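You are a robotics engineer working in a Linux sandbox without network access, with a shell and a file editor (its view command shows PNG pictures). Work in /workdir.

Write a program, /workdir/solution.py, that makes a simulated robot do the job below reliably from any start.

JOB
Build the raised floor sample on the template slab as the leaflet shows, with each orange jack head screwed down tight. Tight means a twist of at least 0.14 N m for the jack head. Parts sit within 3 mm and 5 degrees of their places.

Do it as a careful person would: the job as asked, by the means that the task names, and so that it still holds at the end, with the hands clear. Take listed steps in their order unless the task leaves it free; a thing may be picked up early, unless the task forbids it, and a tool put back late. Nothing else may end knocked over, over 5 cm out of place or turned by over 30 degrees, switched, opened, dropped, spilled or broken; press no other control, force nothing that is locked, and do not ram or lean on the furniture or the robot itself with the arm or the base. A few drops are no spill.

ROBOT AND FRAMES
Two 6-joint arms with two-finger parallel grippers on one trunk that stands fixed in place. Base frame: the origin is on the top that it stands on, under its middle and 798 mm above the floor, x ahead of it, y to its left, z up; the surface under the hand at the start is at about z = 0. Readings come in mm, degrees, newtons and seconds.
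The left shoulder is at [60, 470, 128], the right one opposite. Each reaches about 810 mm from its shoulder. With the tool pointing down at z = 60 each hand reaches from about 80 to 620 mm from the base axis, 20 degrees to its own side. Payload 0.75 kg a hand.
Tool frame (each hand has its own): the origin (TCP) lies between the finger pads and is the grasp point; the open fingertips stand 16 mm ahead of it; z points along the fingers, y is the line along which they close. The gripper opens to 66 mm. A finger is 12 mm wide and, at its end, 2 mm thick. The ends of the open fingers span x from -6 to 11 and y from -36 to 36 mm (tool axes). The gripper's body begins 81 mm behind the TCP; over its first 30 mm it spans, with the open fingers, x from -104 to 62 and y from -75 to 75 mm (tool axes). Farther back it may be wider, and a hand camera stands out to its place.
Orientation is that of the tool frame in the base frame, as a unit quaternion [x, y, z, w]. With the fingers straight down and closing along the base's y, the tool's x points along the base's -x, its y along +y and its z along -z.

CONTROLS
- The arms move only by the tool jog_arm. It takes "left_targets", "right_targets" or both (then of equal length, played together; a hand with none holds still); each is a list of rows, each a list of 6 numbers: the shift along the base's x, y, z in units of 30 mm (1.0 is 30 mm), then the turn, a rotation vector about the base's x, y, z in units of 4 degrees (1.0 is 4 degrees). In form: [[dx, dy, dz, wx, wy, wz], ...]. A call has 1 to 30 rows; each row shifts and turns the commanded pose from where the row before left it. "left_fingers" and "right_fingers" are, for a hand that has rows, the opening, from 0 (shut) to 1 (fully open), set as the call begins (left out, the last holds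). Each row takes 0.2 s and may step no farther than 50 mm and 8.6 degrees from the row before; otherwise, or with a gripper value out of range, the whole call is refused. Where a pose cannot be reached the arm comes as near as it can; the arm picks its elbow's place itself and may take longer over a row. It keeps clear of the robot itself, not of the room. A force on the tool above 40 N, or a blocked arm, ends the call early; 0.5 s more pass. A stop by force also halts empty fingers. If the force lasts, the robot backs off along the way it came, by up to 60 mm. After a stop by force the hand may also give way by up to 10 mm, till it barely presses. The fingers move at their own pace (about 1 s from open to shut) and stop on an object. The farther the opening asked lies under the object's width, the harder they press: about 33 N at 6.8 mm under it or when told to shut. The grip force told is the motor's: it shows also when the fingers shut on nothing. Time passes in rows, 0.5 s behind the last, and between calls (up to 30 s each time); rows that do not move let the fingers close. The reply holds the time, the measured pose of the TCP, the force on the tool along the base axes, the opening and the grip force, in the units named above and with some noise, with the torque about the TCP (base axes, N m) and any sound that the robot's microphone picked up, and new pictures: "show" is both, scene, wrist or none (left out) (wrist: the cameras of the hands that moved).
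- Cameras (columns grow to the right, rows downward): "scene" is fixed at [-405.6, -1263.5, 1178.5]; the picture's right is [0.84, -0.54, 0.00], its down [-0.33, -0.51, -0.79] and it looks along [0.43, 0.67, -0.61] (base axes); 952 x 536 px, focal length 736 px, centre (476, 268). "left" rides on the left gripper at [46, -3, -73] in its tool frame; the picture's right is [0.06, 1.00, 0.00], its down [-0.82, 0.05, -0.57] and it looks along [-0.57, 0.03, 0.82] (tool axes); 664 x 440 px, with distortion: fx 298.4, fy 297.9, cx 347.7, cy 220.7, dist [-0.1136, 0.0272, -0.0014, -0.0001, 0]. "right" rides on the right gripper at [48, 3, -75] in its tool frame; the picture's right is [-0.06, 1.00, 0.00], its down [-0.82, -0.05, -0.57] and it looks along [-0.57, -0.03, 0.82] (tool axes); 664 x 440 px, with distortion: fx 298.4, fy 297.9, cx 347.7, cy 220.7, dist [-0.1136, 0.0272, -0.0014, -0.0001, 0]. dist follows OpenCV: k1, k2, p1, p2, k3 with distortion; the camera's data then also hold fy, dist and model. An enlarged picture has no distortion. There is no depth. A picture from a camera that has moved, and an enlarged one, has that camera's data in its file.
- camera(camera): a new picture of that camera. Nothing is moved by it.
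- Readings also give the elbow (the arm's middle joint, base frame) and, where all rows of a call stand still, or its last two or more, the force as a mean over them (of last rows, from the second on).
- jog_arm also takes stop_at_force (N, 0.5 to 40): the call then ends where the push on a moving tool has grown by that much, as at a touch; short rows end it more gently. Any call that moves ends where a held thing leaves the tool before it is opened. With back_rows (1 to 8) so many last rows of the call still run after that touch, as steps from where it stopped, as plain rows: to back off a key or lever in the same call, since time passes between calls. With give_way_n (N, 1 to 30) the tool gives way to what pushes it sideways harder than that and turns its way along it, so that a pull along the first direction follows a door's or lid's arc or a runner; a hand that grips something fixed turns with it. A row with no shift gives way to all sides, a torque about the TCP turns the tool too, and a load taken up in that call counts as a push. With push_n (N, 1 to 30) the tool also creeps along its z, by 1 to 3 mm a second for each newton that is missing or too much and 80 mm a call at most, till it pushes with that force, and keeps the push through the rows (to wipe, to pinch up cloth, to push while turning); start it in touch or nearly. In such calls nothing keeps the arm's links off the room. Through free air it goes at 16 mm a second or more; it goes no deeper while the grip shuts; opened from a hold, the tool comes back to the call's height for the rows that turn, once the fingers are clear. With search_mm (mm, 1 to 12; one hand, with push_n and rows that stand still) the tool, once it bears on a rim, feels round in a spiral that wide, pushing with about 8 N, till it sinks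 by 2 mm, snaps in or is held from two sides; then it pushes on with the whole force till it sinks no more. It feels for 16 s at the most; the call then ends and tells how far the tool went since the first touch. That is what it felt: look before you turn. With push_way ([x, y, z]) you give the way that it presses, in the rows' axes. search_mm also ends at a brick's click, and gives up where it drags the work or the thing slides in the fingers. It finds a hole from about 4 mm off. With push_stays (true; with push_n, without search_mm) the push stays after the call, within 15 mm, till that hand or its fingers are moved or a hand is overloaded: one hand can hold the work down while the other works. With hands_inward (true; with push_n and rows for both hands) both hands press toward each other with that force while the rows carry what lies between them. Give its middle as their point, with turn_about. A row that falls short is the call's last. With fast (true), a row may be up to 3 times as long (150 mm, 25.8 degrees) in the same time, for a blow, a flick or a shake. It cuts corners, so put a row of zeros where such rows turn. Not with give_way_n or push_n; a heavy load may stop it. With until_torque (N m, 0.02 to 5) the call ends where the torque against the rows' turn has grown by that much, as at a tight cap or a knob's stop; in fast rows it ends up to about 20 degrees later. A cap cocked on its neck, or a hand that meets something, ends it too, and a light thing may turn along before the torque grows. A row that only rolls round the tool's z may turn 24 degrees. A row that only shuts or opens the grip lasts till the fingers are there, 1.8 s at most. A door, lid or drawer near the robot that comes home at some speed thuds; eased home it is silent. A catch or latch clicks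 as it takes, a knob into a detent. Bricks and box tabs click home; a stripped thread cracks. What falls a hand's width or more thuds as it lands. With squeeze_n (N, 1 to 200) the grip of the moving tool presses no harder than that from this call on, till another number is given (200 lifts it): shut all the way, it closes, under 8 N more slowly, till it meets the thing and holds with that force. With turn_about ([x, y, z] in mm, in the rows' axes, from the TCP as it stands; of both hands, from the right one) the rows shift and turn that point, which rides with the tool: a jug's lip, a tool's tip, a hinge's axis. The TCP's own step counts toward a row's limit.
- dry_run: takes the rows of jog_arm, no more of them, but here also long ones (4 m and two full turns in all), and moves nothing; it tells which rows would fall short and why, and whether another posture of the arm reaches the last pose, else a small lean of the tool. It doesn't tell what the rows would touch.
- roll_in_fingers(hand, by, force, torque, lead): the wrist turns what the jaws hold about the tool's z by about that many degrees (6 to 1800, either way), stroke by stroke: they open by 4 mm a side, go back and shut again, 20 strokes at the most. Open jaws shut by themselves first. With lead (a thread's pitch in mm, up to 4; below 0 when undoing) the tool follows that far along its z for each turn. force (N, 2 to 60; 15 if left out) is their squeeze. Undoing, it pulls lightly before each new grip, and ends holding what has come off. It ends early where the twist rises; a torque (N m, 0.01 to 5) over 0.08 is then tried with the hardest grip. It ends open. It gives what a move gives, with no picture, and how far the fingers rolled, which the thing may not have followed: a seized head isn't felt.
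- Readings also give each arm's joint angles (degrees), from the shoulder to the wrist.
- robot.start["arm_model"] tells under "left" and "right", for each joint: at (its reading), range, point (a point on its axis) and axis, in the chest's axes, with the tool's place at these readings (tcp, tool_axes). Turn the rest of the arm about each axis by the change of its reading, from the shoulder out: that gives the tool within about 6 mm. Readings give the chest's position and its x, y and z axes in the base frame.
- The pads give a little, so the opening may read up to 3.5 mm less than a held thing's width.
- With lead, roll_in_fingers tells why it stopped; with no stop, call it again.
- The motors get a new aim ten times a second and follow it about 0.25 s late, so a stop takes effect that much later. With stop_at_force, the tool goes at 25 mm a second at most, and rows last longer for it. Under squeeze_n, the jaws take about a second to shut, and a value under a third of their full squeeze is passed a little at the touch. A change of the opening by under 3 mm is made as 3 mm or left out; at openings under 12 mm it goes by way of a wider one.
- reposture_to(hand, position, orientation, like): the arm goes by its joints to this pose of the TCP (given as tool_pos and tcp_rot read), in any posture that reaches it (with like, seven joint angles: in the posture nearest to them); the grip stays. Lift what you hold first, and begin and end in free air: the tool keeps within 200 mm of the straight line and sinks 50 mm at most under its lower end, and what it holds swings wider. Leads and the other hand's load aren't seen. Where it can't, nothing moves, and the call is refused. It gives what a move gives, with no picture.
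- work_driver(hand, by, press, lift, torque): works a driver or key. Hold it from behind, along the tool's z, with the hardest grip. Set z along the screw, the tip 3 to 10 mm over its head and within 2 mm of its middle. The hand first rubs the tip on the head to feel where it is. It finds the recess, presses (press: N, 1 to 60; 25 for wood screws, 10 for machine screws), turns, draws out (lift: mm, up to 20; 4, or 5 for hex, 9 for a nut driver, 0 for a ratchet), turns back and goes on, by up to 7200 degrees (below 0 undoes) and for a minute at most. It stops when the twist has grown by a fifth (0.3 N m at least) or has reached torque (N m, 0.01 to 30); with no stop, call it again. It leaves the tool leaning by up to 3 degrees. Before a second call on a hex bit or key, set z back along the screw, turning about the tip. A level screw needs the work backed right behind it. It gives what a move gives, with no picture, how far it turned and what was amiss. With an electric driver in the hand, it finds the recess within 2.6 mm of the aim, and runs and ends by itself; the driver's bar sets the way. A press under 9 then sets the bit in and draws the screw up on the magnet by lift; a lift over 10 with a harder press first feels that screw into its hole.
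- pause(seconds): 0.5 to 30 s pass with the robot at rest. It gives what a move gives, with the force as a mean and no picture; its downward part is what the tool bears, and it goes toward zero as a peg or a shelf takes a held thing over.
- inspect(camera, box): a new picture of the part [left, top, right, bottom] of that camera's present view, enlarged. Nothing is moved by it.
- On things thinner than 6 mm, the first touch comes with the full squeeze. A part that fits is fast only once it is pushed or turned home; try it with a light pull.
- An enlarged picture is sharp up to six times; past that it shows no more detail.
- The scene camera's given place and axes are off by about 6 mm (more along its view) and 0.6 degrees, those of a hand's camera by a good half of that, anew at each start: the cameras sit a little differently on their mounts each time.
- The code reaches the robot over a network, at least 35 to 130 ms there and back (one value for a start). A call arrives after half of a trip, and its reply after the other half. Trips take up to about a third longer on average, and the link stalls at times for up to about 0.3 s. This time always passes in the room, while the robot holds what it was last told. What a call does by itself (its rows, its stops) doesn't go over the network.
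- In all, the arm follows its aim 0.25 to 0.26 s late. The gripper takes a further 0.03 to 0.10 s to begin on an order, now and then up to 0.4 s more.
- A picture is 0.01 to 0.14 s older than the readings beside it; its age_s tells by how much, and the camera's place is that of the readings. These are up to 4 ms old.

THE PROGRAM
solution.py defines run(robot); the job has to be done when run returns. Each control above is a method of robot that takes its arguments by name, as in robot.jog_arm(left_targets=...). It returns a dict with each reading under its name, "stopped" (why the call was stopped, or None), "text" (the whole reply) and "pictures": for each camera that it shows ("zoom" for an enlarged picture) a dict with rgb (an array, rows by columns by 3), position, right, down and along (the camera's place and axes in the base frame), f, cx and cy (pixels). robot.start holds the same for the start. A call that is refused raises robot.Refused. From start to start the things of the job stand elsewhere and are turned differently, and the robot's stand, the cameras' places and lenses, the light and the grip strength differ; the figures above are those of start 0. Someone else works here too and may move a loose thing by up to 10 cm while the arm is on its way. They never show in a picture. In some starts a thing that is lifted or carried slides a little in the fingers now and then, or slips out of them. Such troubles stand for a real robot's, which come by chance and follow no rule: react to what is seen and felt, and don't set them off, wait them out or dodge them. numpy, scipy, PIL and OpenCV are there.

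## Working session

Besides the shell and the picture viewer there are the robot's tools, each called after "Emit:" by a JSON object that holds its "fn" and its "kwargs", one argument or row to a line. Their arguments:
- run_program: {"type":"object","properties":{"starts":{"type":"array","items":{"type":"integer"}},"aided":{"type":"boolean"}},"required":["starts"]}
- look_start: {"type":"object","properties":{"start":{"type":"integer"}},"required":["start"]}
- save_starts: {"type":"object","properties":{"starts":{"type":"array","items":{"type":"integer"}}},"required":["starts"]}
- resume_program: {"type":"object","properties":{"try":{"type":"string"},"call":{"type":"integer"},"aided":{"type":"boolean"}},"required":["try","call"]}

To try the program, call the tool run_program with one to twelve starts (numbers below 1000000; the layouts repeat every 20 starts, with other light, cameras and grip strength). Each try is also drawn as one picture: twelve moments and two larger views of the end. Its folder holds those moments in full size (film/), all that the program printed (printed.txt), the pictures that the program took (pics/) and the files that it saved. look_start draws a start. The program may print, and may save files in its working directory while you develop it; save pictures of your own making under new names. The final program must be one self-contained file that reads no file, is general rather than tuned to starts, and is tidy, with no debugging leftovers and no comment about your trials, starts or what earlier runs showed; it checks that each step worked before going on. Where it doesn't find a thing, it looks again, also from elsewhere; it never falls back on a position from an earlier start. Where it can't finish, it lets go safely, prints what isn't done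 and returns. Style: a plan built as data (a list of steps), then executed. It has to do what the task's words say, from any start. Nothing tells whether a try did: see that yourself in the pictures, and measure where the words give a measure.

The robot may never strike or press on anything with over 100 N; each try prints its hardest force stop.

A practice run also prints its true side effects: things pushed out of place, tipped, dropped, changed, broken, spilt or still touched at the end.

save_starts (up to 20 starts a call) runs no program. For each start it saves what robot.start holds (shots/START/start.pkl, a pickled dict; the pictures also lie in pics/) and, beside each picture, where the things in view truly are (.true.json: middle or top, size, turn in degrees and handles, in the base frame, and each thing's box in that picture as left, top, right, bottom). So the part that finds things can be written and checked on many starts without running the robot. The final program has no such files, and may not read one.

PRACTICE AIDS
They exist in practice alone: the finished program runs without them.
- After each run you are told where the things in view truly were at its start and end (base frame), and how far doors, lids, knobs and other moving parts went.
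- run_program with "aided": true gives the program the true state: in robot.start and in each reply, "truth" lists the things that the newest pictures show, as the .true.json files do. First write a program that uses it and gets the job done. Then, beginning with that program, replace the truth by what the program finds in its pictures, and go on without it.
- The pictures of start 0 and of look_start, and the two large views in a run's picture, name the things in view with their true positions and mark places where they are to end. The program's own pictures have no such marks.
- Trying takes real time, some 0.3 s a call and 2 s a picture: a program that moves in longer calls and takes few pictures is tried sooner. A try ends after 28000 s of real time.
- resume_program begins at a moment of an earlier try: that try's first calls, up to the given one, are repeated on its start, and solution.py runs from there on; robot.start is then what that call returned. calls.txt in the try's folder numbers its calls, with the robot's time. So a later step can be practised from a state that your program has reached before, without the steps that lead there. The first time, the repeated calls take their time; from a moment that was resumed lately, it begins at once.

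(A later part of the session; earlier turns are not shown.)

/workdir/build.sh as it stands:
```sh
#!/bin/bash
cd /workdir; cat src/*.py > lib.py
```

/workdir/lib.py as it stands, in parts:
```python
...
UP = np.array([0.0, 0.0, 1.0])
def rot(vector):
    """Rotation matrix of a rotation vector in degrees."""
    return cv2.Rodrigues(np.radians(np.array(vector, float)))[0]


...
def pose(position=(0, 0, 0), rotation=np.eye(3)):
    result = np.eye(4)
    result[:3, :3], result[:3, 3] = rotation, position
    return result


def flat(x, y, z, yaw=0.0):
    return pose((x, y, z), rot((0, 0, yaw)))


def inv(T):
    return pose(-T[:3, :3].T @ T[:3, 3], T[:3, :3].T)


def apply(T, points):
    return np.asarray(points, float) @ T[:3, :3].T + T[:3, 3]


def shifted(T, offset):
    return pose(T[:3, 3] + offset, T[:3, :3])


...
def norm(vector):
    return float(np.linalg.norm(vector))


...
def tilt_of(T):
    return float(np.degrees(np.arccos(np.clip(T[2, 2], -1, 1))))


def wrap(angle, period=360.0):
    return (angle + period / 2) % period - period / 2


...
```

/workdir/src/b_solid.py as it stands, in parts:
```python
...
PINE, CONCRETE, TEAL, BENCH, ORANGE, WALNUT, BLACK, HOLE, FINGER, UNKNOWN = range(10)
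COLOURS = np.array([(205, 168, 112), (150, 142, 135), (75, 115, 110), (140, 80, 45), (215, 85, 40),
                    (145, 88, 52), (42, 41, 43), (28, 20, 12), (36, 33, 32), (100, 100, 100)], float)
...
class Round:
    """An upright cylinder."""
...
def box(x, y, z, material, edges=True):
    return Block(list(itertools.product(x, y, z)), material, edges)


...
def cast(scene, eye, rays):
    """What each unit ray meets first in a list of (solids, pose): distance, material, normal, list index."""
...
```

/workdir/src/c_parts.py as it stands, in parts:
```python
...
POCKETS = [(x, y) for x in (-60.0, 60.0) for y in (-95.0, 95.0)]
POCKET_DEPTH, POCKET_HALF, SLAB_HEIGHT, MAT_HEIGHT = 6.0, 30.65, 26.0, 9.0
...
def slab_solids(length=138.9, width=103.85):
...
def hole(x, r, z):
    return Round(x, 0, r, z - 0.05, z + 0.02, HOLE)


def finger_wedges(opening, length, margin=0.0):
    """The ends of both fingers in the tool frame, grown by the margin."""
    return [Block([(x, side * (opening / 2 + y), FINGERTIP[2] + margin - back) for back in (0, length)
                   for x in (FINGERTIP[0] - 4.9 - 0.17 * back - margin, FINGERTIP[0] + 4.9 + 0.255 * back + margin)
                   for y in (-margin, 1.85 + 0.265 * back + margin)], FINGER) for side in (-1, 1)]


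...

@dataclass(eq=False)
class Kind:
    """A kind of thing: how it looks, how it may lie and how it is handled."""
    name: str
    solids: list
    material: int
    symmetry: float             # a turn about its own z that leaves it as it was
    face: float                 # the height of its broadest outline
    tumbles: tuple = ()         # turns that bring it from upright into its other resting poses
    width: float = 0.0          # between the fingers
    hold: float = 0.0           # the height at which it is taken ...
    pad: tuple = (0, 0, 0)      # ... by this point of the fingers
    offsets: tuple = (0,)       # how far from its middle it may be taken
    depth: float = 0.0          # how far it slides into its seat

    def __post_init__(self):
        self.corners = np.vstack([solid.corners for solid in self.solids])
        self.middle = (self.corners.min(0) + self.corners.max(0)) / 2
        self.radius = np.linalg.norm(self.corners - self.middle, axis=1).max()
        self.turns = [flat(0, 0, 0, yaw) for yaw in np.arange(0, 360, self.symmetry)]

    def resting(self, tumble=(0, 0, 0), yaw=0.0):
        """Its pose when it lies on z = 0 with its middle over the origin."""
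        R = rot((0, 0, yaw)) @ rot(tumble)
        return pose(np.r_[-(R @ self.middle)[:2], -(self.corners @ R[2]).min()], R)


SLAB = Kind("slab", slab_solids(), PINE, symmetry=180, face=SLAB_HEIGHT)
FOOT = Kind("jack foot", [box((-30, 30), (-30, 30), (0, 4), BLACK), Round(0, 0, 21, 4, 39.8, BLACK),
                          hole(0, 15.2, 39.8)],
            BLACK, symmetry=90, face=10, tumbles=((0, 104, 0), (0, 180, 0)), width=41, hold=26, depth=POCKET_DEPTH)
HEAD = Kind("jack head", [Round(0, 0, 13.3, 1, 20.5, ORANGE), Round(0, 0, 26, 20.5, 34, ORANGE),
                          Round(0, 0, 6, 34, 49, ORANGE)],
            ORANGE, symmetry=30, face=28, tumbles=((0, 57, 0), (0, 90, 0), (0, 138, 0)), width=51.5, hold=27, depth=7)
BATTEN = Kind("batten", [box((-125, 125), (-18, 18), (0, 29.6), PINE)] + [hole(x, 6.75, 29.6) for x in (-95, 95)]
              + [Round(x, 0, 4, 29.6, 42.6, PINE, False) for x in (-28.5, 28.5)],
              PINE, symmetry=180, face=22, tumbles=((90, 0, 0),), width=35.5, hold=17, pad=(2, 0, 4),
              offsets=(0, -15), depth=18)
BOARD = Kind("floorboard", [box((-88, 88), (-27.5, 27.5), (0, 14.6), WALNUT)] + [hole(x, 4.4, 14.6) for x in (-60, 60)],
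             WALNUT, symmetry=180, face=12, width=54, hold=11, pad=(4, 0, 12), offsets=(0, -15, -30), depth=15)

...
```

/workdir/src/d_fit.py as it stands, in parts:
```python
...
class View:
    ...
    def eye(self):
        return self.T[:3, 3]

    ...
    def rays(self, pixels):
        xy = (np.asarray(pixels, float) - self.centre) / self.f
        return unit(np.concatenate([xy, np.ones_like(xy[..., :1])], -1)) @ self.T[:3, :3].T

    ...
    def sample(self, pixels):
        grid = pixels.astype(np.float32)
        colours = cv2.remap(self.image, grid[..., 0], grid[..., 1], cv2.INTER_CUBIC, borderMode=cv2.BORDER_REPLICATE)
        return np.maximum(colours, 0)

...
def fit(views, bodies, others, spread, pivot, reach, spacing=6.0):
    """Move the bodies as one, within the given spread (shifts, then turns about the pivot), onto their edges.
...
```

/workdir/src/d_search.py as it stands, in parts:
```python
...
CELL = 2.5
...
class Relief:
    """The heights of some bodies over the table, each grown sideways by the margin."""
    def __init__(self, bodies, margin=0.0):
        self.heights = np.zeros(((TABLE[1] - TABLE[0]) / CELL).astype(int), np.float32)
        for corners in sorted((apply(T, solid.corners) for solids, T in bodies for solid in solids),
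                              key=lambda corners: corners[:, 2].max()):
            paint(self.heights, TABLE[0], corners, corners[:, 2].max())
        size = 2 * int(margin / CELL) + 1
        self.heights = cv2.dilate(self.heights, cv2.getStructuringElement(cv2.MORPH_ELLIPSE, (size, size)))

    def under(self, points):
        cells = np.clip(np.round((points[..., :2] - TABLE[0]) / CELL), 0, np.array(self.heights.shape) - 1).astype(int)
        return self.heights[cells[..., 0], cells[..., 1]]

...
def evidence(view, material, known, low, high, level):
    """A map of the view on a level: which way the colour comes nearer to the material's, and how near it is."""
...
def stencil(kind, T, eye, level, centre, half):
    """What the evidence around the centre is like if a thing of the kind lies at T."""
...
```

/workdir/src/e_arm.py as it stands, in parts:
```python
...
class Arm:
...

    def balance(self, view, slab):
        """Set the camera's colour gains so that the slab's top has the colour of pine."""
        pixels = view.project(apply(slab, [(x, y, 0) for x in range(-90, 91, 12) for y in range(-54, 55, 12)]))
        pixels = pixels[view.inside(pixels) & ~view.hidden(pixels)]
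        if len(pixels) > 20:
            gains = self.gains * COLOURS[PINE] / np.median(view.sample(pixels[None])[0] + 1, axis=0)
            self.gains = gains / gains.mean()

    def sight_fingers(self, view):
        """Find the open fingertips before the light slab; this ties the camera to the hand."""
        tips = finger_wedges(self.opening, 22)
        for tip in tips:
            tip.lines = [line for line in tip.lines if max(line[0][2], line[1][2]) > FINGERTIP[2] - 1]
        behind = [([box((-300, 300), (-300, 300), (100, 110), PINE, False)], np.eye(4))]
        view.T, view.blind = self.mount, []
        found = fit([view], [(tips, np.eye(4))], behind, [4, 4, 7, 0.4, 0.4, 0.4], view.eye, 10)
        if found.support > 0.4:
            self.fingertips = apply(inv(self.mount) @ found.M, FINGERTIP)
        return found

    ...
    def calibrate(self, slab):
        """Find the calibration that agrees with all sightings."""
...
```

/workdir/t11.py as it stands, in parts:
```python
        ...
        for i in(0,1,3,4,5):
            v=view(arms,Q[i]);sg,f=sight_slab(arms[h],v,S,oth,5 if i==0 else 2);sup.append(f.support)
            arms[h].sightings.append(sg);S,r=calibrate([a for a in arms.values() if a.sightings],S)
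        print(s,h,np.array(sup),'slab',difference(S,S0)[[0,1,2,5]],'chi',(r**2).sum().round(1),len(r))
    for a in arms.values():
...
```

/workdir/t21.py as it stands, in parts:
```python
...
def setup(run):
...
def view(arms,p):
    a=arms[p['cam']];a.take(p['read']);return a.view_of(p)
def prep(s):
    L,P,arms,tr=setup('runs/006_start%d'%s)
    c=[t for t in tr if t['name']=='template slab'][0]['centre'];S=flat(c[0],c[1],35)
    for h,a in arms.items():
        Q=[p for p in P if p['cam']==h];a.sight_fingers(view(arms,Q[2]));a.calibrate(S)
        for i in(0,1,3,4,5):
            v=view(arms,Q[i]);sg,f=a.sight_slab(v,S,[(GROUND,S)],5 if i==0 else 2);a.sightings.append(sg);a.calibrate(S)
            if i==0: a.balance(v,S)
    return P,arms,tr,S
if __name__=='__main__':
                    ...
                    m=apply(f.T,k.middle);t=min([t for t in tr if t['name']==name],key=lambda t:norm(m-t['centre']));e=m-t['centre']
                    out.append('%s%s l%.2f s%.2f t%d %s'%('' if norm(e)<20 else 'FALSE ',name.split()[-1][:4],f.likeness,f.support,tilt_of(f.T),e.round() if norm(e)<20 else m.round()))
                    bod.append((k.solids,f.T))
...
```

```bash
cd /workdir && python3 - <<'EOF'
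p='/workdir/src/c_parts.py';s=open(p).read()
i=s.index('@dataclass(eq=False)\nclass Kind')
s=s[:i]+'''@dataclass(eq=False)
class Kind:
    """A kind of thing: how it looks, how it may lie, how it is held and how it joins the others."""
    name: str
    solids: list
    material: int
    symmetry: float             # a turn about its own z that leaves it as it was
    face: float                 # the height of its broadest outline
    tumbles: tuple = ()         # turns that bring it from upright into its other resting poses
    width: float = 0.0          # between the fingers
    hold: float = 0.0           # the height at which it is taken ...
    pad: tuple = (0, 0, 0)      # ... by this point of the fingers
    offsets: tuple = (0,)       # how far from its middle it may be taken
    depth: float = 0.0          # how far it slides into its seat
    drop: float = 2.0           # how much of that may be left when the fingers open
    sockets: tuple = ((0, 0, 0),)   # its points that come to lie on pegs of the layer below
    pegs: tuple = ()

    def __post_init__(self):
        self.corners = np.vstack([solid.corners for solid in self.solids])
        self.middle = (self.corners.min(0) + self.corners.max(0)) / 2
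        self.radius = np.linalg.norm(self.corners - self.middle, axis=1).max()
        self.turns = [flat(0, 0, 0, yaw) for yaw in np.arange(0, 360, self.symmetry)]
        self.round = self.symmetry < 90

    def resting(self, tumble=(0, 0, 0), yaw=0.0):
        """Its pose when it lies on z = 0 with its middle over the origin."""
        R = rot((0, 0, yaw)) @ rot(tumble)
        return pose(np.r_[-(R @ self.middle)[:2], -(self.corners @ R[2]).min()], R)

    def like(self, T, other):
        """Of the poses that look the same as T, the one turned most like the other."""
        R = T[:3, :3].T @ other[:3, :3]
        angle = np.degrees(np.arctan2(R[1, 0] - R[0, 1], R[0, 0] + R[1, 1]))
        return T @ flat(0, 0, 0, angle if self.round else angle - wrap(angle, self.symmetry))


SLAB = Kind("slab", slab_solids(), PINE, symmetry=180, face=SLAB_HEIGHT,
            pegs=tuple((x, y, -POCKET_DEPTH) for x, y in POCKETS))
FOOT = Kind("jack foot", [box((-30, 30), (-30, 30), (0, 4), BLACK), Round(0, 0, 21, 4, 39.8, BLACK),
                          hole(0, 15.2, 39.8)],
            BLACK, symmetry=90, face=10, tumbles=((0, 104, 0), (0, 180, 0)),
            width=41, hold=26, depth=POCKET_DEPTH, pegs=((0, 0, 33),))
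HEAD = Kind("jack head", [Round(0, 0, 13.3, 1, 20.5, ORANGE), Round(0, 0, 26, 20.5, 34, ORANGE),
                          Round(0, 0, 6, 34, 49, ORANGE)],
            ORANGE, symmetry=30, face=28, tumbles=((0, 57, 0), (0, 90, 0), (0, 138, 0)),
            width=51.5, hold=27, depth=7, drop=2.5, pegs=((0, 0, 34),))
BATTEN = Kind("batten", [box((-125, 125), (-18, 18), (0, 29.6), PINE), hole(-95, 6.75, 29.6), hole(95, 6.75, 29.6),
                         Round(-28.5, 0, 4, 29.6, 42.6, PINE, False), Round(28.5, 0, 4, 29.6, 42.6, PINE, False)],
              PINE, symmetry=180, face=22, tumbles=((90, 0, 0),),
              width=35.5, hold=17, pad=(2, 0, 4), offsets=(0, -15), depth=18, drop=3,
              sockets=((-95, 0, 0), (95, 0, 0)), pegs=((-28.5, 0, 30), (28.5, 0, 30)))
BOARD = Kind("floorboard", [box((-88, 88), (-27.5, 27.5), (0, 14.6), WALNUT), hole(-60, 4.4, 14.6), hole(60, 4.4, 14.6)],
             WALNUT, symmetry=180, face=12,
             width=54, hold=11, pad=(4, 0, 12), offsets=(0, -15, -30), depth=15, drop=10,
             sockets=((-60, 0, 0), (60, 0, 0)))
LAYERS = [SLAB, FOOT, HEAD, BATTEN, BOARD]
THREAD_PITCH, THREAD_LENGTH = 4.0, 12.4

# What the slab lies on and the leaflet that stands behind it, in the slab's frame.
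GROUND = [box((-150, 450), (-430, 430), (-35, -26), TEAL), box((-400, 900), (-700, 900), (-60, -35), BENCH, False)]
LEAFLET = [box((243 + 0.4 * z, 440), (-210, 210), (-26, z - 6), UNKNOWN, False) for z in range(0, 260, 20)]
'''
open(p,'w').write(s)

p='/workdir/src/d_search.py';s=open(p).read()
i=s.index('@dataclass\nclass Find')
s=s[:i]+'''@dataclass
class Find:
    """A pose at which a thing may lie, with how well its outline and its edges suit the picture."""
    kind: Kind
    T: np.ndarray
    likeness: float
    support: float = 0.0

    @property
    def middle(self):
        return apply(self.T, self.kind.middle)

    @property
    def score(self):
        return (self.likeness + self.support) / 2 - (0.05 if tilt_of(self.T) > 30 else 0.0)


def refit(view, kind, T, others, shift, turn, spin, reach):
    """Fit one thing, starting from T; it may be shifted, tilted and spun by about so much."""
    spread = [shift] * 3 + [turn, turn, 0.01 if kind.round and tilt_of(T) < 20 else spin]
    found = fit([view], [(kind.solids, T)], others, spread, apply(T, kind.middle), reach, 4)
    return found.M @ T, found.support * min(found.count / 15, 1)


def search(view, kind, known, ground, area, most, expected=None, least=0.45):
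    """Find things of a kind within the area. The known bodies are passed over; the ground bears things."""
    step = min(np.degrees(8 / kind.radius), 18)
    yaws = [0] if kind.round else np.arange(0, kind.symmetry - step / 2, step)
    half, play, level = int(1.3 * kind.radius / CELL) + 3, 8, MAT_HEIGHT + kind.face
    rim = half + play
    field = evidence(view, kind.material, known, area[0] - rim * CELL, area[1] + (rim + 1) * CELL, level)
    relief = Relief(known + ground)
    core = kind.middle + 0.3 * (kind.corners - kind.middle)

    def place(cell):
        return np.r_[area[0] + CELL * cell, level]

    def along_sight(point, z):
        return view.eye + (point - view.eye) * (z - view.eye[2]) / (point[2] - view.eye[2])

    def alighted(T, cell):
        """The resting pose T on the line of sight through the cell, as low as the things under it allow."""
        for z in relief.levels:
            there = shifted(T, np.r_[along_sight(place(cell), z + kind.face)[:2], z])
            if z > 130 or relief.under(apply(there, core)).max() <= z:
                break
        return there

    def scores(T, cell):
        patch = field[cell[0]:cell[0] + 2 * rim + 1, cell[1]:cell[1] + 2 * rim + 1]
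        return cv2.matchTemplate(patch, stencil(kind, T, view.eye, level, place(cell), half), cv2.TM_CCORR)

    def matched(T, cell):
        table = scores(alighted(T, cell), cell)
        best = np.unravel_index(table.argmax(), table.shape)
        return Find(kind, alighted(T, cell + best - play), float(table.max()))

    def fitted(guess):
        T, support = refit(view, kind, guess.T, known + ground, 5, 3, 8, 9)
        cell = cell_of(T)
        return Find(kind, T, float(scores(T, cell)[play - 1:play + 2, play - 1:play + 2].max()), support)

    def cell_of(T):
        cell = np.round((along_sight(apply(T, kind.middle), level)[:2] - area[0]) / CELL).astype(int)
        return np.clip(cell, 0, np.array(field.shape[:2]) - 2 * rim - 1)

    blurred = cv2.GaussianBlur(field, (0, 0), 1.0)
    rough = np.max([cv2.matchTemplate(blurred, stencil(kind, kind.resting(yaw=yaw), UP * 1e5, 0, np.zeros(3), half),
                                      cv2.TM_CCORR) for yaw in yaws], axis=0)[play:-play, play:-play]
    peaks = np.argwhere((rough == ndimage.maximum_filter(rough, int(1.2 * kind.radius / CELL))) & (rough > least / 2))
    finds = [] if expected is None else [fitted(Find(kind, expected, 0.0))]
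    for cell in sorted(peaks, key=lambda cell: -rough[tuple(cell)])[:most]:
        ways = [[kind.resting(yaw=yaw) for yaw in yaws]]
        ways += [[kind.resting(tumble, yaw) for yaw in np.arange(0, 360, step)] for tumble in kind.tumbles]
        tried = []
        for way in ways:
            guess = max((matched(T, cell) for T in way), key=lambda find: find.likeness)
            if guess.likeness > max([least] + [find.likeness - 0.03 for find in tried]):
                tried.append(fitted(guess))
            if guess.likeness < least - 0.15 or any(find.score > 0.75 for find in tried):
                break
        finds += sorted(tried, key=lambda find: find.score)[-1:]
    return sorted(finds, key=lambda find: -find.score)
'''
s=s.replace("""cv2.MORPH_ELLIPSE, (size, size)))
""","""cv2.MORPH_ELLIPSE, (size, size)))
        self.levels = np.unique(self.heights)
""")
open(p,'w').write(s)
s=open('/workdir/t21.py').read()
s=s.replace("most=5)","np.array([(170,v.eye[1]-400),(680,v.eye[1]+400)]),5 if k.radius<60 else 3)")
s=s.replace("'%s%s l%.2f s%.2f t%d %s'%('' if norm(e)<20 else 'FALSE ',name.split()[-1][:4],f.likeness,f.support,tilt_of(f.T),e.round() if norm(e)<20 else m.round()))","'%s%s %.2f(%.2f) t%d %s'%('' if norm(e)<20 else 'FALSE ',name.split()[-1][:4],f.score,f.support,tilt_of(f.T),e.round() if norm(e)<20 else m.round())) if f.score>.45 else 0")
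open('/workdir/t21.py','w').write(s)
EOF
./build.sh; python3 t21.py 10 7 2 11
```

```text
10 right 6 3.9s foot 0.72(0.73) t0 [-3. -1. -0.] | foot 0.67(0.66) t0 [-2. -1. -1.] | head 0.81(0.77) t0 [-2. -0. -2.] | head 0.66(0.69) t56 [-3.  1.  0.] | FALSE head 0.49(0.60) t88 [ 516. -209.   35.] | batt 0.75(0.85) t0 [-2. -0. -2.]
10 right 7 4.0s foot 0.69(0.70) t0 [-2. -1. -0.] | head 0.73(0.79) t56 [-2.  0.  1.] | FALSE batt 0.58(0.67) t1 [ 421. -225.   28.]
10 right 8 3.7s foot 0.69(0.73) t0 [-2. -2.  0.] | foot 0.65(0.63) t0 [-2. -1.  0.] | head 0.82(0.79) t1 [-2. -1.  1.] | head 0.68(0.71) t56 [-2. -1. -1.] | batt 0.80(0.84) t0 [-2. -1. -1.] | floo 0.72(0.79) t0 [-2. -2. -1.] | FALSE floo 0.59(0.52) t2 [ 388. -224.   15.] | FALSE floo 0.57(0.51) t2 [ 305. -224.   15.]
10 left 6 3.6s foot 0.75(0.71) t1 [-0. -1. -3.] | foot 0.74(0.70) t0 [-1. -2. -2.] | head 0.81(0.77) t1 [-2. -1. -1.] | batt 0.73(0.83) t0 [-2. -1. -1.]
10 left 7 3.3s foot 0.76(0.75) t0 [-1. -1. -2.] | foot 0.76(0.74) t0 [-0. -0. -3.] | head 0.53(0.65) t138 [-2.  1.  1.] | FALSE batt 0.57(0.65) t1 [423. 164.  31.]
10 left 8 3.4s foot 0.72(0.74) t0 [-4. -1.  1.] | foot 0.62(0.59) t0 [-3. -1. -1.] | head 0.81(0.76) t0 [-3. -1. -2.] | head 0.71(0.75) t0 [-3.  0. -0.] | batt 0.83(0.80) t1 [-3. -1. -0.] | floo 0.71(0.55) t0 [-3.  0. -1.] | FALSE floo 0.59(0.53) t6 [387. 156.  14.]
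7 right 6 3.5s foot 0.68(0.75) t0 [-1. -0. -2.] | foot 0.67(0.66) t1 [-0. -0. -2.] | head 0.79(0.73) t1 [-1.  0. -1.] | head 0.79(0.69) t0 [ 0.  1. -2.] | batt 0.69(0.82) t1 [-1. -0. -0.] | FALSE floo 0.50(0.45) t1 [ 312. -176.   13.]
7 right 7 3.5s foot 0.74(0.76) t0 [-1. -0. -3.] | head 0.84(0.77) t0 [-2.  0.  1.] | head 0.78(0.78) t1 [-2.  1.  2.] | batt 0.65(0.83) t0 [-1. -0. -0.] | FALSE floo 0.49(0.45) t2 [ 390. -176.   14.]
7 right 8 3.6s foot 0.61(0.71) t1 [-2.  0. -2.] | head 0.83(0.80) t0 [-1. -1.  1.] | head 0.75(0.72) t0 [-1.  1. -3.] | batt 0.69(0.69) t0 [-2. -0. -2.] | FALSE batt 0.51(0.41) t5 [525. -50.  35.] | floo 0.62(0.46) t0 [-2. -2. -1.] | FALSE floo 0.48(0.30) t4 [ 388. -167.   15.]
7 left 6 3.0s foot 0.78(0.78) t0 [-2. -1. -2.] | foot 0.70(0.62) t1 [-1.  0. -2.] | head 0.77(0.71) t0 [-1.  0. -2.] | head 0.76(0.76) t0 [-1.  1. -3.] | batt 0.81(0.82) t0 [-2. -0. -1.]
7 left 7 3.5s foot 0.64(0.77) t1 [-3. -0.  1.] | head 0.80(0.74) t0 [-1. -0. -2.] | head 0.63(0.70) t0 [-3.  1. -2.] | FALSE batt 0.53(0.47) t1 [423. 214.  29.]
7 left 8 3.2s foot 0.78(0.75) t0 [-3. -1. -1.] | foot 0.77(0.75) t0 [-2.  0. -2.] | head 0.83(0.80) t1 [-3.  0. -1.] | FALSE head 0.49(0.48) t0 [520.  88.  35.] | batt 0.85(0.81) t0 [-2. -0. -0.] | FALSE floo 0.57(0.48) t3 [388. 209.  12.] | floo 0.55(0.48) t0 [-2.  0. -1.] | FALSE floo 0.54(0.46) t4 [304. 208.  13.]
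2 right 6 3.9s head 0.81(0.74) t0 [-6. -8.  3.] | FALSE head 0.61(0.71) t1 [ 497. -473.   23.] | FALSE head 0.56(0.50) t1 [ 512. -216.   34.] | batt 0.64(0.76) t3 [-7. -6.  4.] | FALSE floo 0.45(0.38) t0 [ 306. -233.   14.]
2 right 7 3.9s head 0.67(0.67) t1 [-10.  -6.   3.]
2 right 8 4.0s head 0.83(0.74) t0 [-7.  5.  2.] | head 0.77(0.77) t0 [-4. -1.  2.] | batt 0.63(0.76) t2 [-2.  4.  4.] | floo 0.59(0.54) t0 [-0.  0. -1.] | FALSE floo 0.47(0.32) t1 [ 388. -217.   15.]
2 left 6 3.7s foot 0.79(0.81) t0 [ 1.  1. -2.] | foot 0.72(0.76) t0 [ 0.  1. -2.] | head 0.80(0.81) t0 [-1.  2. -0.] | head 0.76(0.75) t0 [ 0.  1. -2.] | batt 0.68(0.83) t0 [-0.  1. -2.]
2 left 7 3.6s foot 0.80(0.82) t1 [-1.  1. -1.] | foot 0.74(0.75) t0 [-1.  1. -2.] | head 0.80(0.78) t0 [-0.  1. -1.] | batt 0.67(0.84) t0 [-0.  1. -2.]
2 left 8 3.5s foot 0.78(0.78) t0 [-1. -1. -2.] | foot 0.72(0.66) t0 [-1. -1. -1.] | head 0.80(0.79) t0 [-2. -0. -2.] | head 0.54(0.73) t138 [-0. -0. -2.] | FALSE head 0.49(0.46) t0 [527. 121.  34.] | batt 0.79(0.81) t0 [-1. -0. -1.] | floo 0.66(0.51) t0 [-0. -1. -2.]
11 right 6 3.9s foot 0.70(0.71) t0 [-3. -2. -3.] | foot 0.68(0.70) t0 [-3. -0. -2.] | head 0.81(0.76) t0 [-4.  0. -1.] | head 0.80(0.76) t0 [-3. -0. -3.] | batt 0.71(0.83) t0 [-3. -0. -1.]
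11 right 7 3.8s foot 0.71(0.73) t1 [-0. -1. -5.] | head 0.83(0.79) t0 [-3.  1.  1.] | head 0.81(0.76) t0 [-3.  1. -0.] | batt 0.66(0.85) t0 [-2.  1. -0.]
11 right 8 3.6s foot 0.69(0.73) t1 [-3. -1. -2.] | foot 0.67(0.70) t1 [-3. -0. -2.] | head 0.84(0.82) t0 [-3. -0.  2.] | head 0.84(0.81) t0 [-4. -0.  1.] | FALSE head 0.47(0.47) t0 [ 520. -215.   34.] | batt 0.76(0.82) t0 [-3.  1. -2.] | FALSE batt 0.51(0.46) t6 [ 523. -110.   40.] | floo 0.74(0.65) t0 [-3. -1. -1.] | FALSE floo 0.55(0.44) t2 [ 388. -223.   14.]
11 left 6 3.8s foot 0.74(0.72) t1 [-0. -1. -1.] | foot 0.70(0.65) t4 [ 2.  3. -6.] | head 0.83(0.79) t0 [-2.  0.  1.] | head 0.70(0.72) t0 [-1.  1. -1.] | batt 0.70(0.83) t1 [-1.  0. -0.] | FALSE floo 0.51(0.49) t7 [312. 163.  10.]
11 left 7 3.5s foot 0.78(0.76) t7 [-1.  3. -6.] | foot 0.77(0.74) t0 [ 0. -1. -3.] | head 0.72(0.73) t0 [-1.  1. -1.] | batt 0.65(0.84) t1 [-1. -0.  0.]
11 left 8 3.5s foot 0.77(0.72) t8 [-2. -0. -3.] | head 0.79(0.75) t0 [-2.  0. -0.] | head 0.71(0.71) t0 [-2. -1. -3.] | FALSE head 0.46(0.47) t0 [523. 157.  33.] | batt 0.81(0.81) t1 [-2.  0.  0.] | FALSE batt 0.49(0.42) t5 [524.  50.  38.] | floo 0.69(0.49) t0 [-1. -1. -2.]
```

View /workdir/v/d2.png

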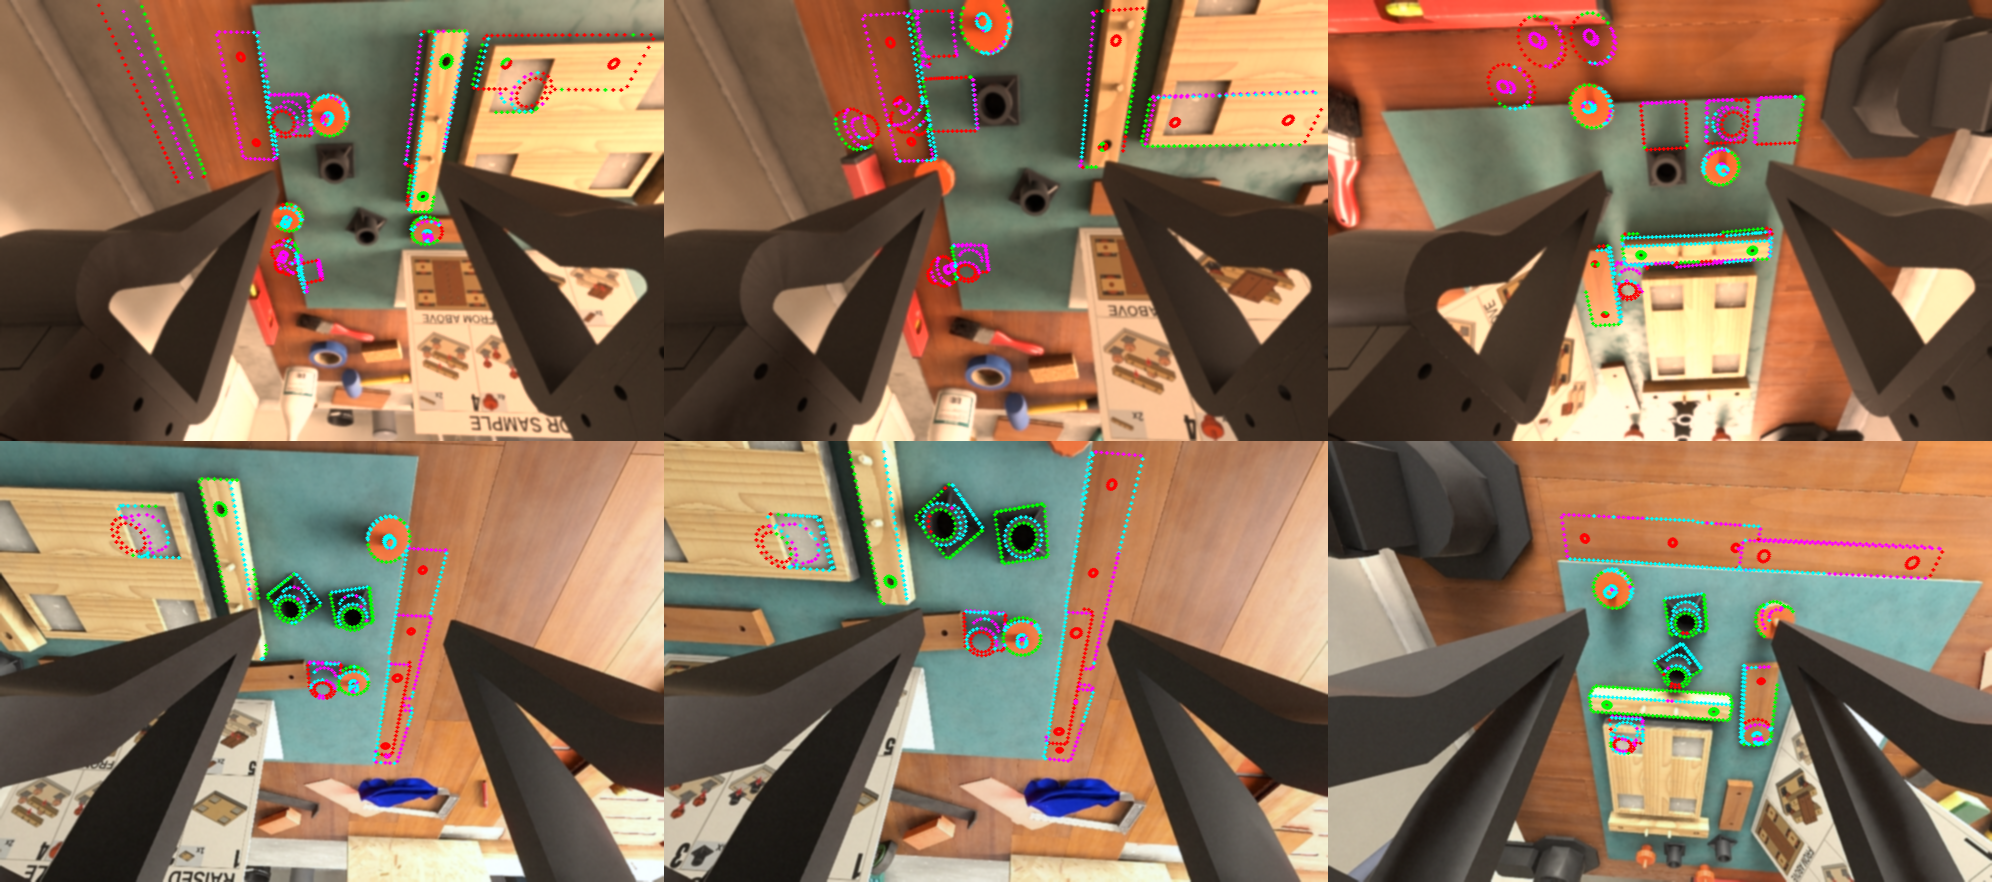

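```bash
cd /workdir && cat > t22.py <<'EOF'
from t21 import *
np.set_printoptions(precision=2)
for s in (10,7,2,11):
    L,P,arms,tr=setup('runs/006_start%d'%s)
    for h in arms:
        Q=[p for p in P if p['cam']==h];out=[]
        for i in (0,1,3,6,7,8):
            v=view(arms,Q[i])
            px=np.stack(np.meshgrid(np.arange(8,660,8),np.arange(8,436,8)),-1).reshape(-1,2).astype(float)
            own=cast([(finger_wedges(arms[h].opening,70,-1.5),v.T@v.blind[0][1])],v.eye,v.rays(px))[3]>=0
            c=v.sample(px[own][None])[0];b=c.sum(1);c=c[(b>np.percentile(b,25))&(b<np.percentile(b,70))].mean(0)
            out.append('%s %d'%(np.log(c/c[1])[[0,2]],c[1]))
        print(s,h,*out)
EOF
python3 t22.py
```

```text
10 right [ 0.07 -0.05] 53 [ 0.08 -0.08] 40 [ 0.06 -0.06] 47 [ 0.06 -0.05] 44 [ 0.06 -0.05] 44 [ 0.04 -0.04] 44
10 left [ 0.06 -0.04] 70 [ 0.07 -0.07] 54 [ 0.06 -0.04] 64 [ 0.13 -0.08] 47 [ 0.14 -0.08] 47 [ 0.08 -0.05] 46
7 right [ 0.39 -0.29] 37 [ 0.43 -0.34] 31 [ 0.42 -0.31] 35 [ 0.39 -0.29] 31 [ 0.37 -0.27] 36 [ 0.37 -0.27] 35
7 left [ 0.15 -0.11] 48 [ 0.18 -0.17] 36 [ 0.15 -0.12] 43 [ 0.22 -0.17] 36 [ 0.2  -0.16] 38 [ 0.18 -0.15] 35
2 right [ 0.17 -0.17] 55 [ 0.19 -0.2 ] 43 [ 0.19 -0.18] 48 [ 0.17 -0.17] 44 [ 0.17 -0.17] 42 [ 0.15 -0.15] 52
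2 left [ 0.09 -0.1 ] 77 [ 0.15 -0.17] 54 [ 0.09 -0.11] 70 [ 0.21 -0.17] 50 [ 0.19 -0.18] 51 [ 0.13 -0.13] 57
11 right [ 0.19 -0.2 ] 39 [ 0.21 -0.23] 30 [ 0.2  -0.22] 31 [ 0.16 -0.17] 34 [ 0.16 -0.17] 35 [ 0.15 -0.16] 37
11 left [ 0.07 -0.05] 77 [ 0.15 -0.13] 61 [ 0.08 -0.06] 69 [ 0.16 -0.1 ] 57 [ 0.15 -0.11] 59 [ 0.12 -0.09] 62
```

```bash
cd /workdir && python3 - <<'EOF'
p='/workdir/src/e_arm.py';s=open(p).read()
i=s.index('    def balance(');j=s.index('    def sight_fingers')
s=s[:i]+'''    def balance(self, view):
        """Set the camera's colour gains so that the grey fingers look grey."""
        pixels = np.mgrid[8:view.size[0]:8, 8:view.size[1]:8].reshape(2, -1).T
        fingers = [(finger_wedges(self.opening, 70, -1.5), view.T @ inv(self.model.camera))]
        colours = view.sample(pixels[cast(fingers, view.eye, view.rays(pixels))[3] >= 0][None])[0]
        gains = self.gains * COLOURS[FINGER] / (np.median(colours, axis=0) + 1)
        self.gains = gains / gains.mean()

'''+s[j:]
open(p,'w').write(s)
s=open('/workdir/t21.py').read()
s=s.replace("            if i==0: a.balance(v,S)\n","            sup.append(f.support)\n        print(s,h,np.round(sup,2).tolist(),a.model.values,'chi',(a.calibrate(S)**2).sum().round())\n").replace("a.sight_fingers(view(arms,Q[2]));","a.balance(view(arms,Q[8]));sup=[a.sight_fingers(view(arms,Q[2])).support];")
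open('/workdir/t21.py','w').write(s)
EOF
./build.sh; python3 t21.py 2 7
```

```text
2 right [0.46, 0.61, 0.66, 0.7, 0.68, 0.64] [ 0.1 -0.3 -0.2 -2.4  0.3 -2.1 -0.1  2.3 -0.2 -0.2  0.4  0.5 -3.3  1.6 -6.9 -0.  -0.1 -0. ] chi 13.0
2 left [0.61, 0.78, 0.73, 0.73, 0.78, 0.72] [ 0.1 -0.2 -0.1 -1.7  0.6  1.3  1.   0.6 -1.2  0.2  0.1  0.4 -2.2 -5.   6.5 -0.2 -0.2 -0.1] chi 20.0
2 right 6 3.5s foot 0.78(0.79) t1 [-0. -1. -3.] | foot 0.75(0.73) t1 [-0. -1. -2.] | head 0.83(0.78) t0 [-1. -0.  0.] | head 0.63(0.74) t0 [-1. -0. -2.] | FALSE head 0.48(0.50) t1 [ 518. -207.   35.] | batt 0.77(0.79) t0 [-2. -0.  0.]
2 right 7 3.1s foot 0.79(0.81) t1 [-2. -2. -3.] | foot 0.78(0.79) t0 [-1. -1. -3.] | head 0.71(0.77) t1 [-1. -0.  2.] | FALSE batt 0.55(0.54) t0 [ 422. -226.   32.]
2 right 8 3.2s foot 0.78(0.80) t0 [-2. -0. -2.] | head 0.80(0.75) t0 [-2.  0. -0.] | head 0.78(0.76) t0 [-1. -1.  0.] | batt 0.76(0.74) t0 [-2.  0. -1.]
2 left 6 3.4s foot 0.79(0.81) t0 [ 0.  1. -2.] | foot 0.74(0.77) t0 [ 0.  1. -2.] | head 0.80(0.82) t0 [-1.  2. -1.] | head 0.76(0.75) t0 [ 0.  1. -2.] | batt 0.67(0.83) t0 [-1.  1. -1.]
2 left 7 3.3s foot 0.80(0.83) t1 [-1.  1. -1.] | foot 0.74(0.76) t0 [-1.  1. -2.] | head 0.79(0.78) t0 [-0.  2. -1.] | batt 0.67(0.84) t0 [-1.  1. -2.]
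2 left 8 3.2s foot 0.78(0.78) t0 [-2. -1. -2.] | foot 0.72(0.67) t0 [-1. -1. -1.] | head 0.80(0.79) t0 [-2. -0. -2.] | FALSE head 0.48(0.47) t0 [527. 121.  34.] | batt 0.78(0.81) t0 [-1. -0. -1.] | floo 0.65(0.49) t0 [-1. -1. -2.]
7 right [0.51, 0.71, 0.68, 0.65, 0.72, 0.66] [-0.1 -0.1 -0.3  1.5 -1.3 -1.3 -6.9  1.5 -0.9  0.   0.3 -0.6  4.  -2.4 -1.5 -0.  -0.1 -0.1] chi 14.0
7 left [0.59, 0.75, 0.73, 0.74, 0.8, 0.72] [ 0.1 -0.6  0.1 -1.1  0.9  3.9  1.  -1.9 -1.1 -0.   0.4  0.6 -0.5  2.7 -4.  -0.1 -0.   0. ] chi 11.0
7 right 6 3.2s foot 0.75(0.78) t0 [-1.  0. -2.] | foot 0.71(0.68) t1 [ 0. -0. -2.] | head 0.78(0.73) t1 [-1.  0. -1.] | head 0.76(0.69) t0 [ 0.  1. -2.] | batt 0.70(0.82) t1 [-1.  0. -0.] | FALSE floo 0.46(0.43) t0 [ 312. -176.   13.]
7 right 7 3.2s foot 0.79(0.80) t0 [-0.  0. -3.] | head 0.80(0.77) t0 [-1.  0.  1.] | head 0.78(0.77) t1 [-1.  1.  2.] | batt 0.66(0.82) t0 [-1.  0.  0.]
7 right 8 3.8s foot 0.65(0.74) t1 [-2.  1. -3.] | head 0.82(0.79) t0 [-1. -0.  1.] | head 0.69(0.73) t0 [-1.  0. -2.] | batt 0.68(0.67) t0 [-1.  0. -2.] | FALSE batt 0.50(0.43) t5 [524. -60.  37.] | floo 0.56(0.45) t0 [-2. -2. -1.]
7 left 6 3.4s foot 0.79(0.80) t0 [-2. -1. -2.] | foot 0.72(0.65) t1 [-1.  0. -2.] | head 0.75(0.71) t0 [-1.  0. -2.] | head 0.74(0.76) t0 [-1.  1. -3.] | batt 0.80(0.81) t0 [-2. -0. -1.]
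7 left 7 3.7s foot 0.65(0.78) t1 [-3. -0.  1.] | foot 0.63(0.80) t1 [-4. -1. -3.] | head 0.79(0.74) t0 [-1. -0. -2.] | head 0.62(0.71) t0 [-3.  1. -1.] | FALSE batt 0.52(0.47) t1 [419. 215.  32.]
7 left 8 3.3s foot 0.79(0.76) t0 [-3. -2. -2.] | foot 0.78(0.77) t0 [-2.  0. -2.] | head 0.83(0.80) t1 [-3.  0. -1.] | FALSE head 0.48(0.48) t0 [520.  88.  35.] | batt 0.84(0.81) t0 [-2. -0. -0.] | floo 0.55(0.48) t0 [-2. -0. -1.] | FALSE floo 0.55(0.47) t3 [388. 209.  13.] | FALSE floo 0.52(0.45) t4 [303. 208.  13.]
```

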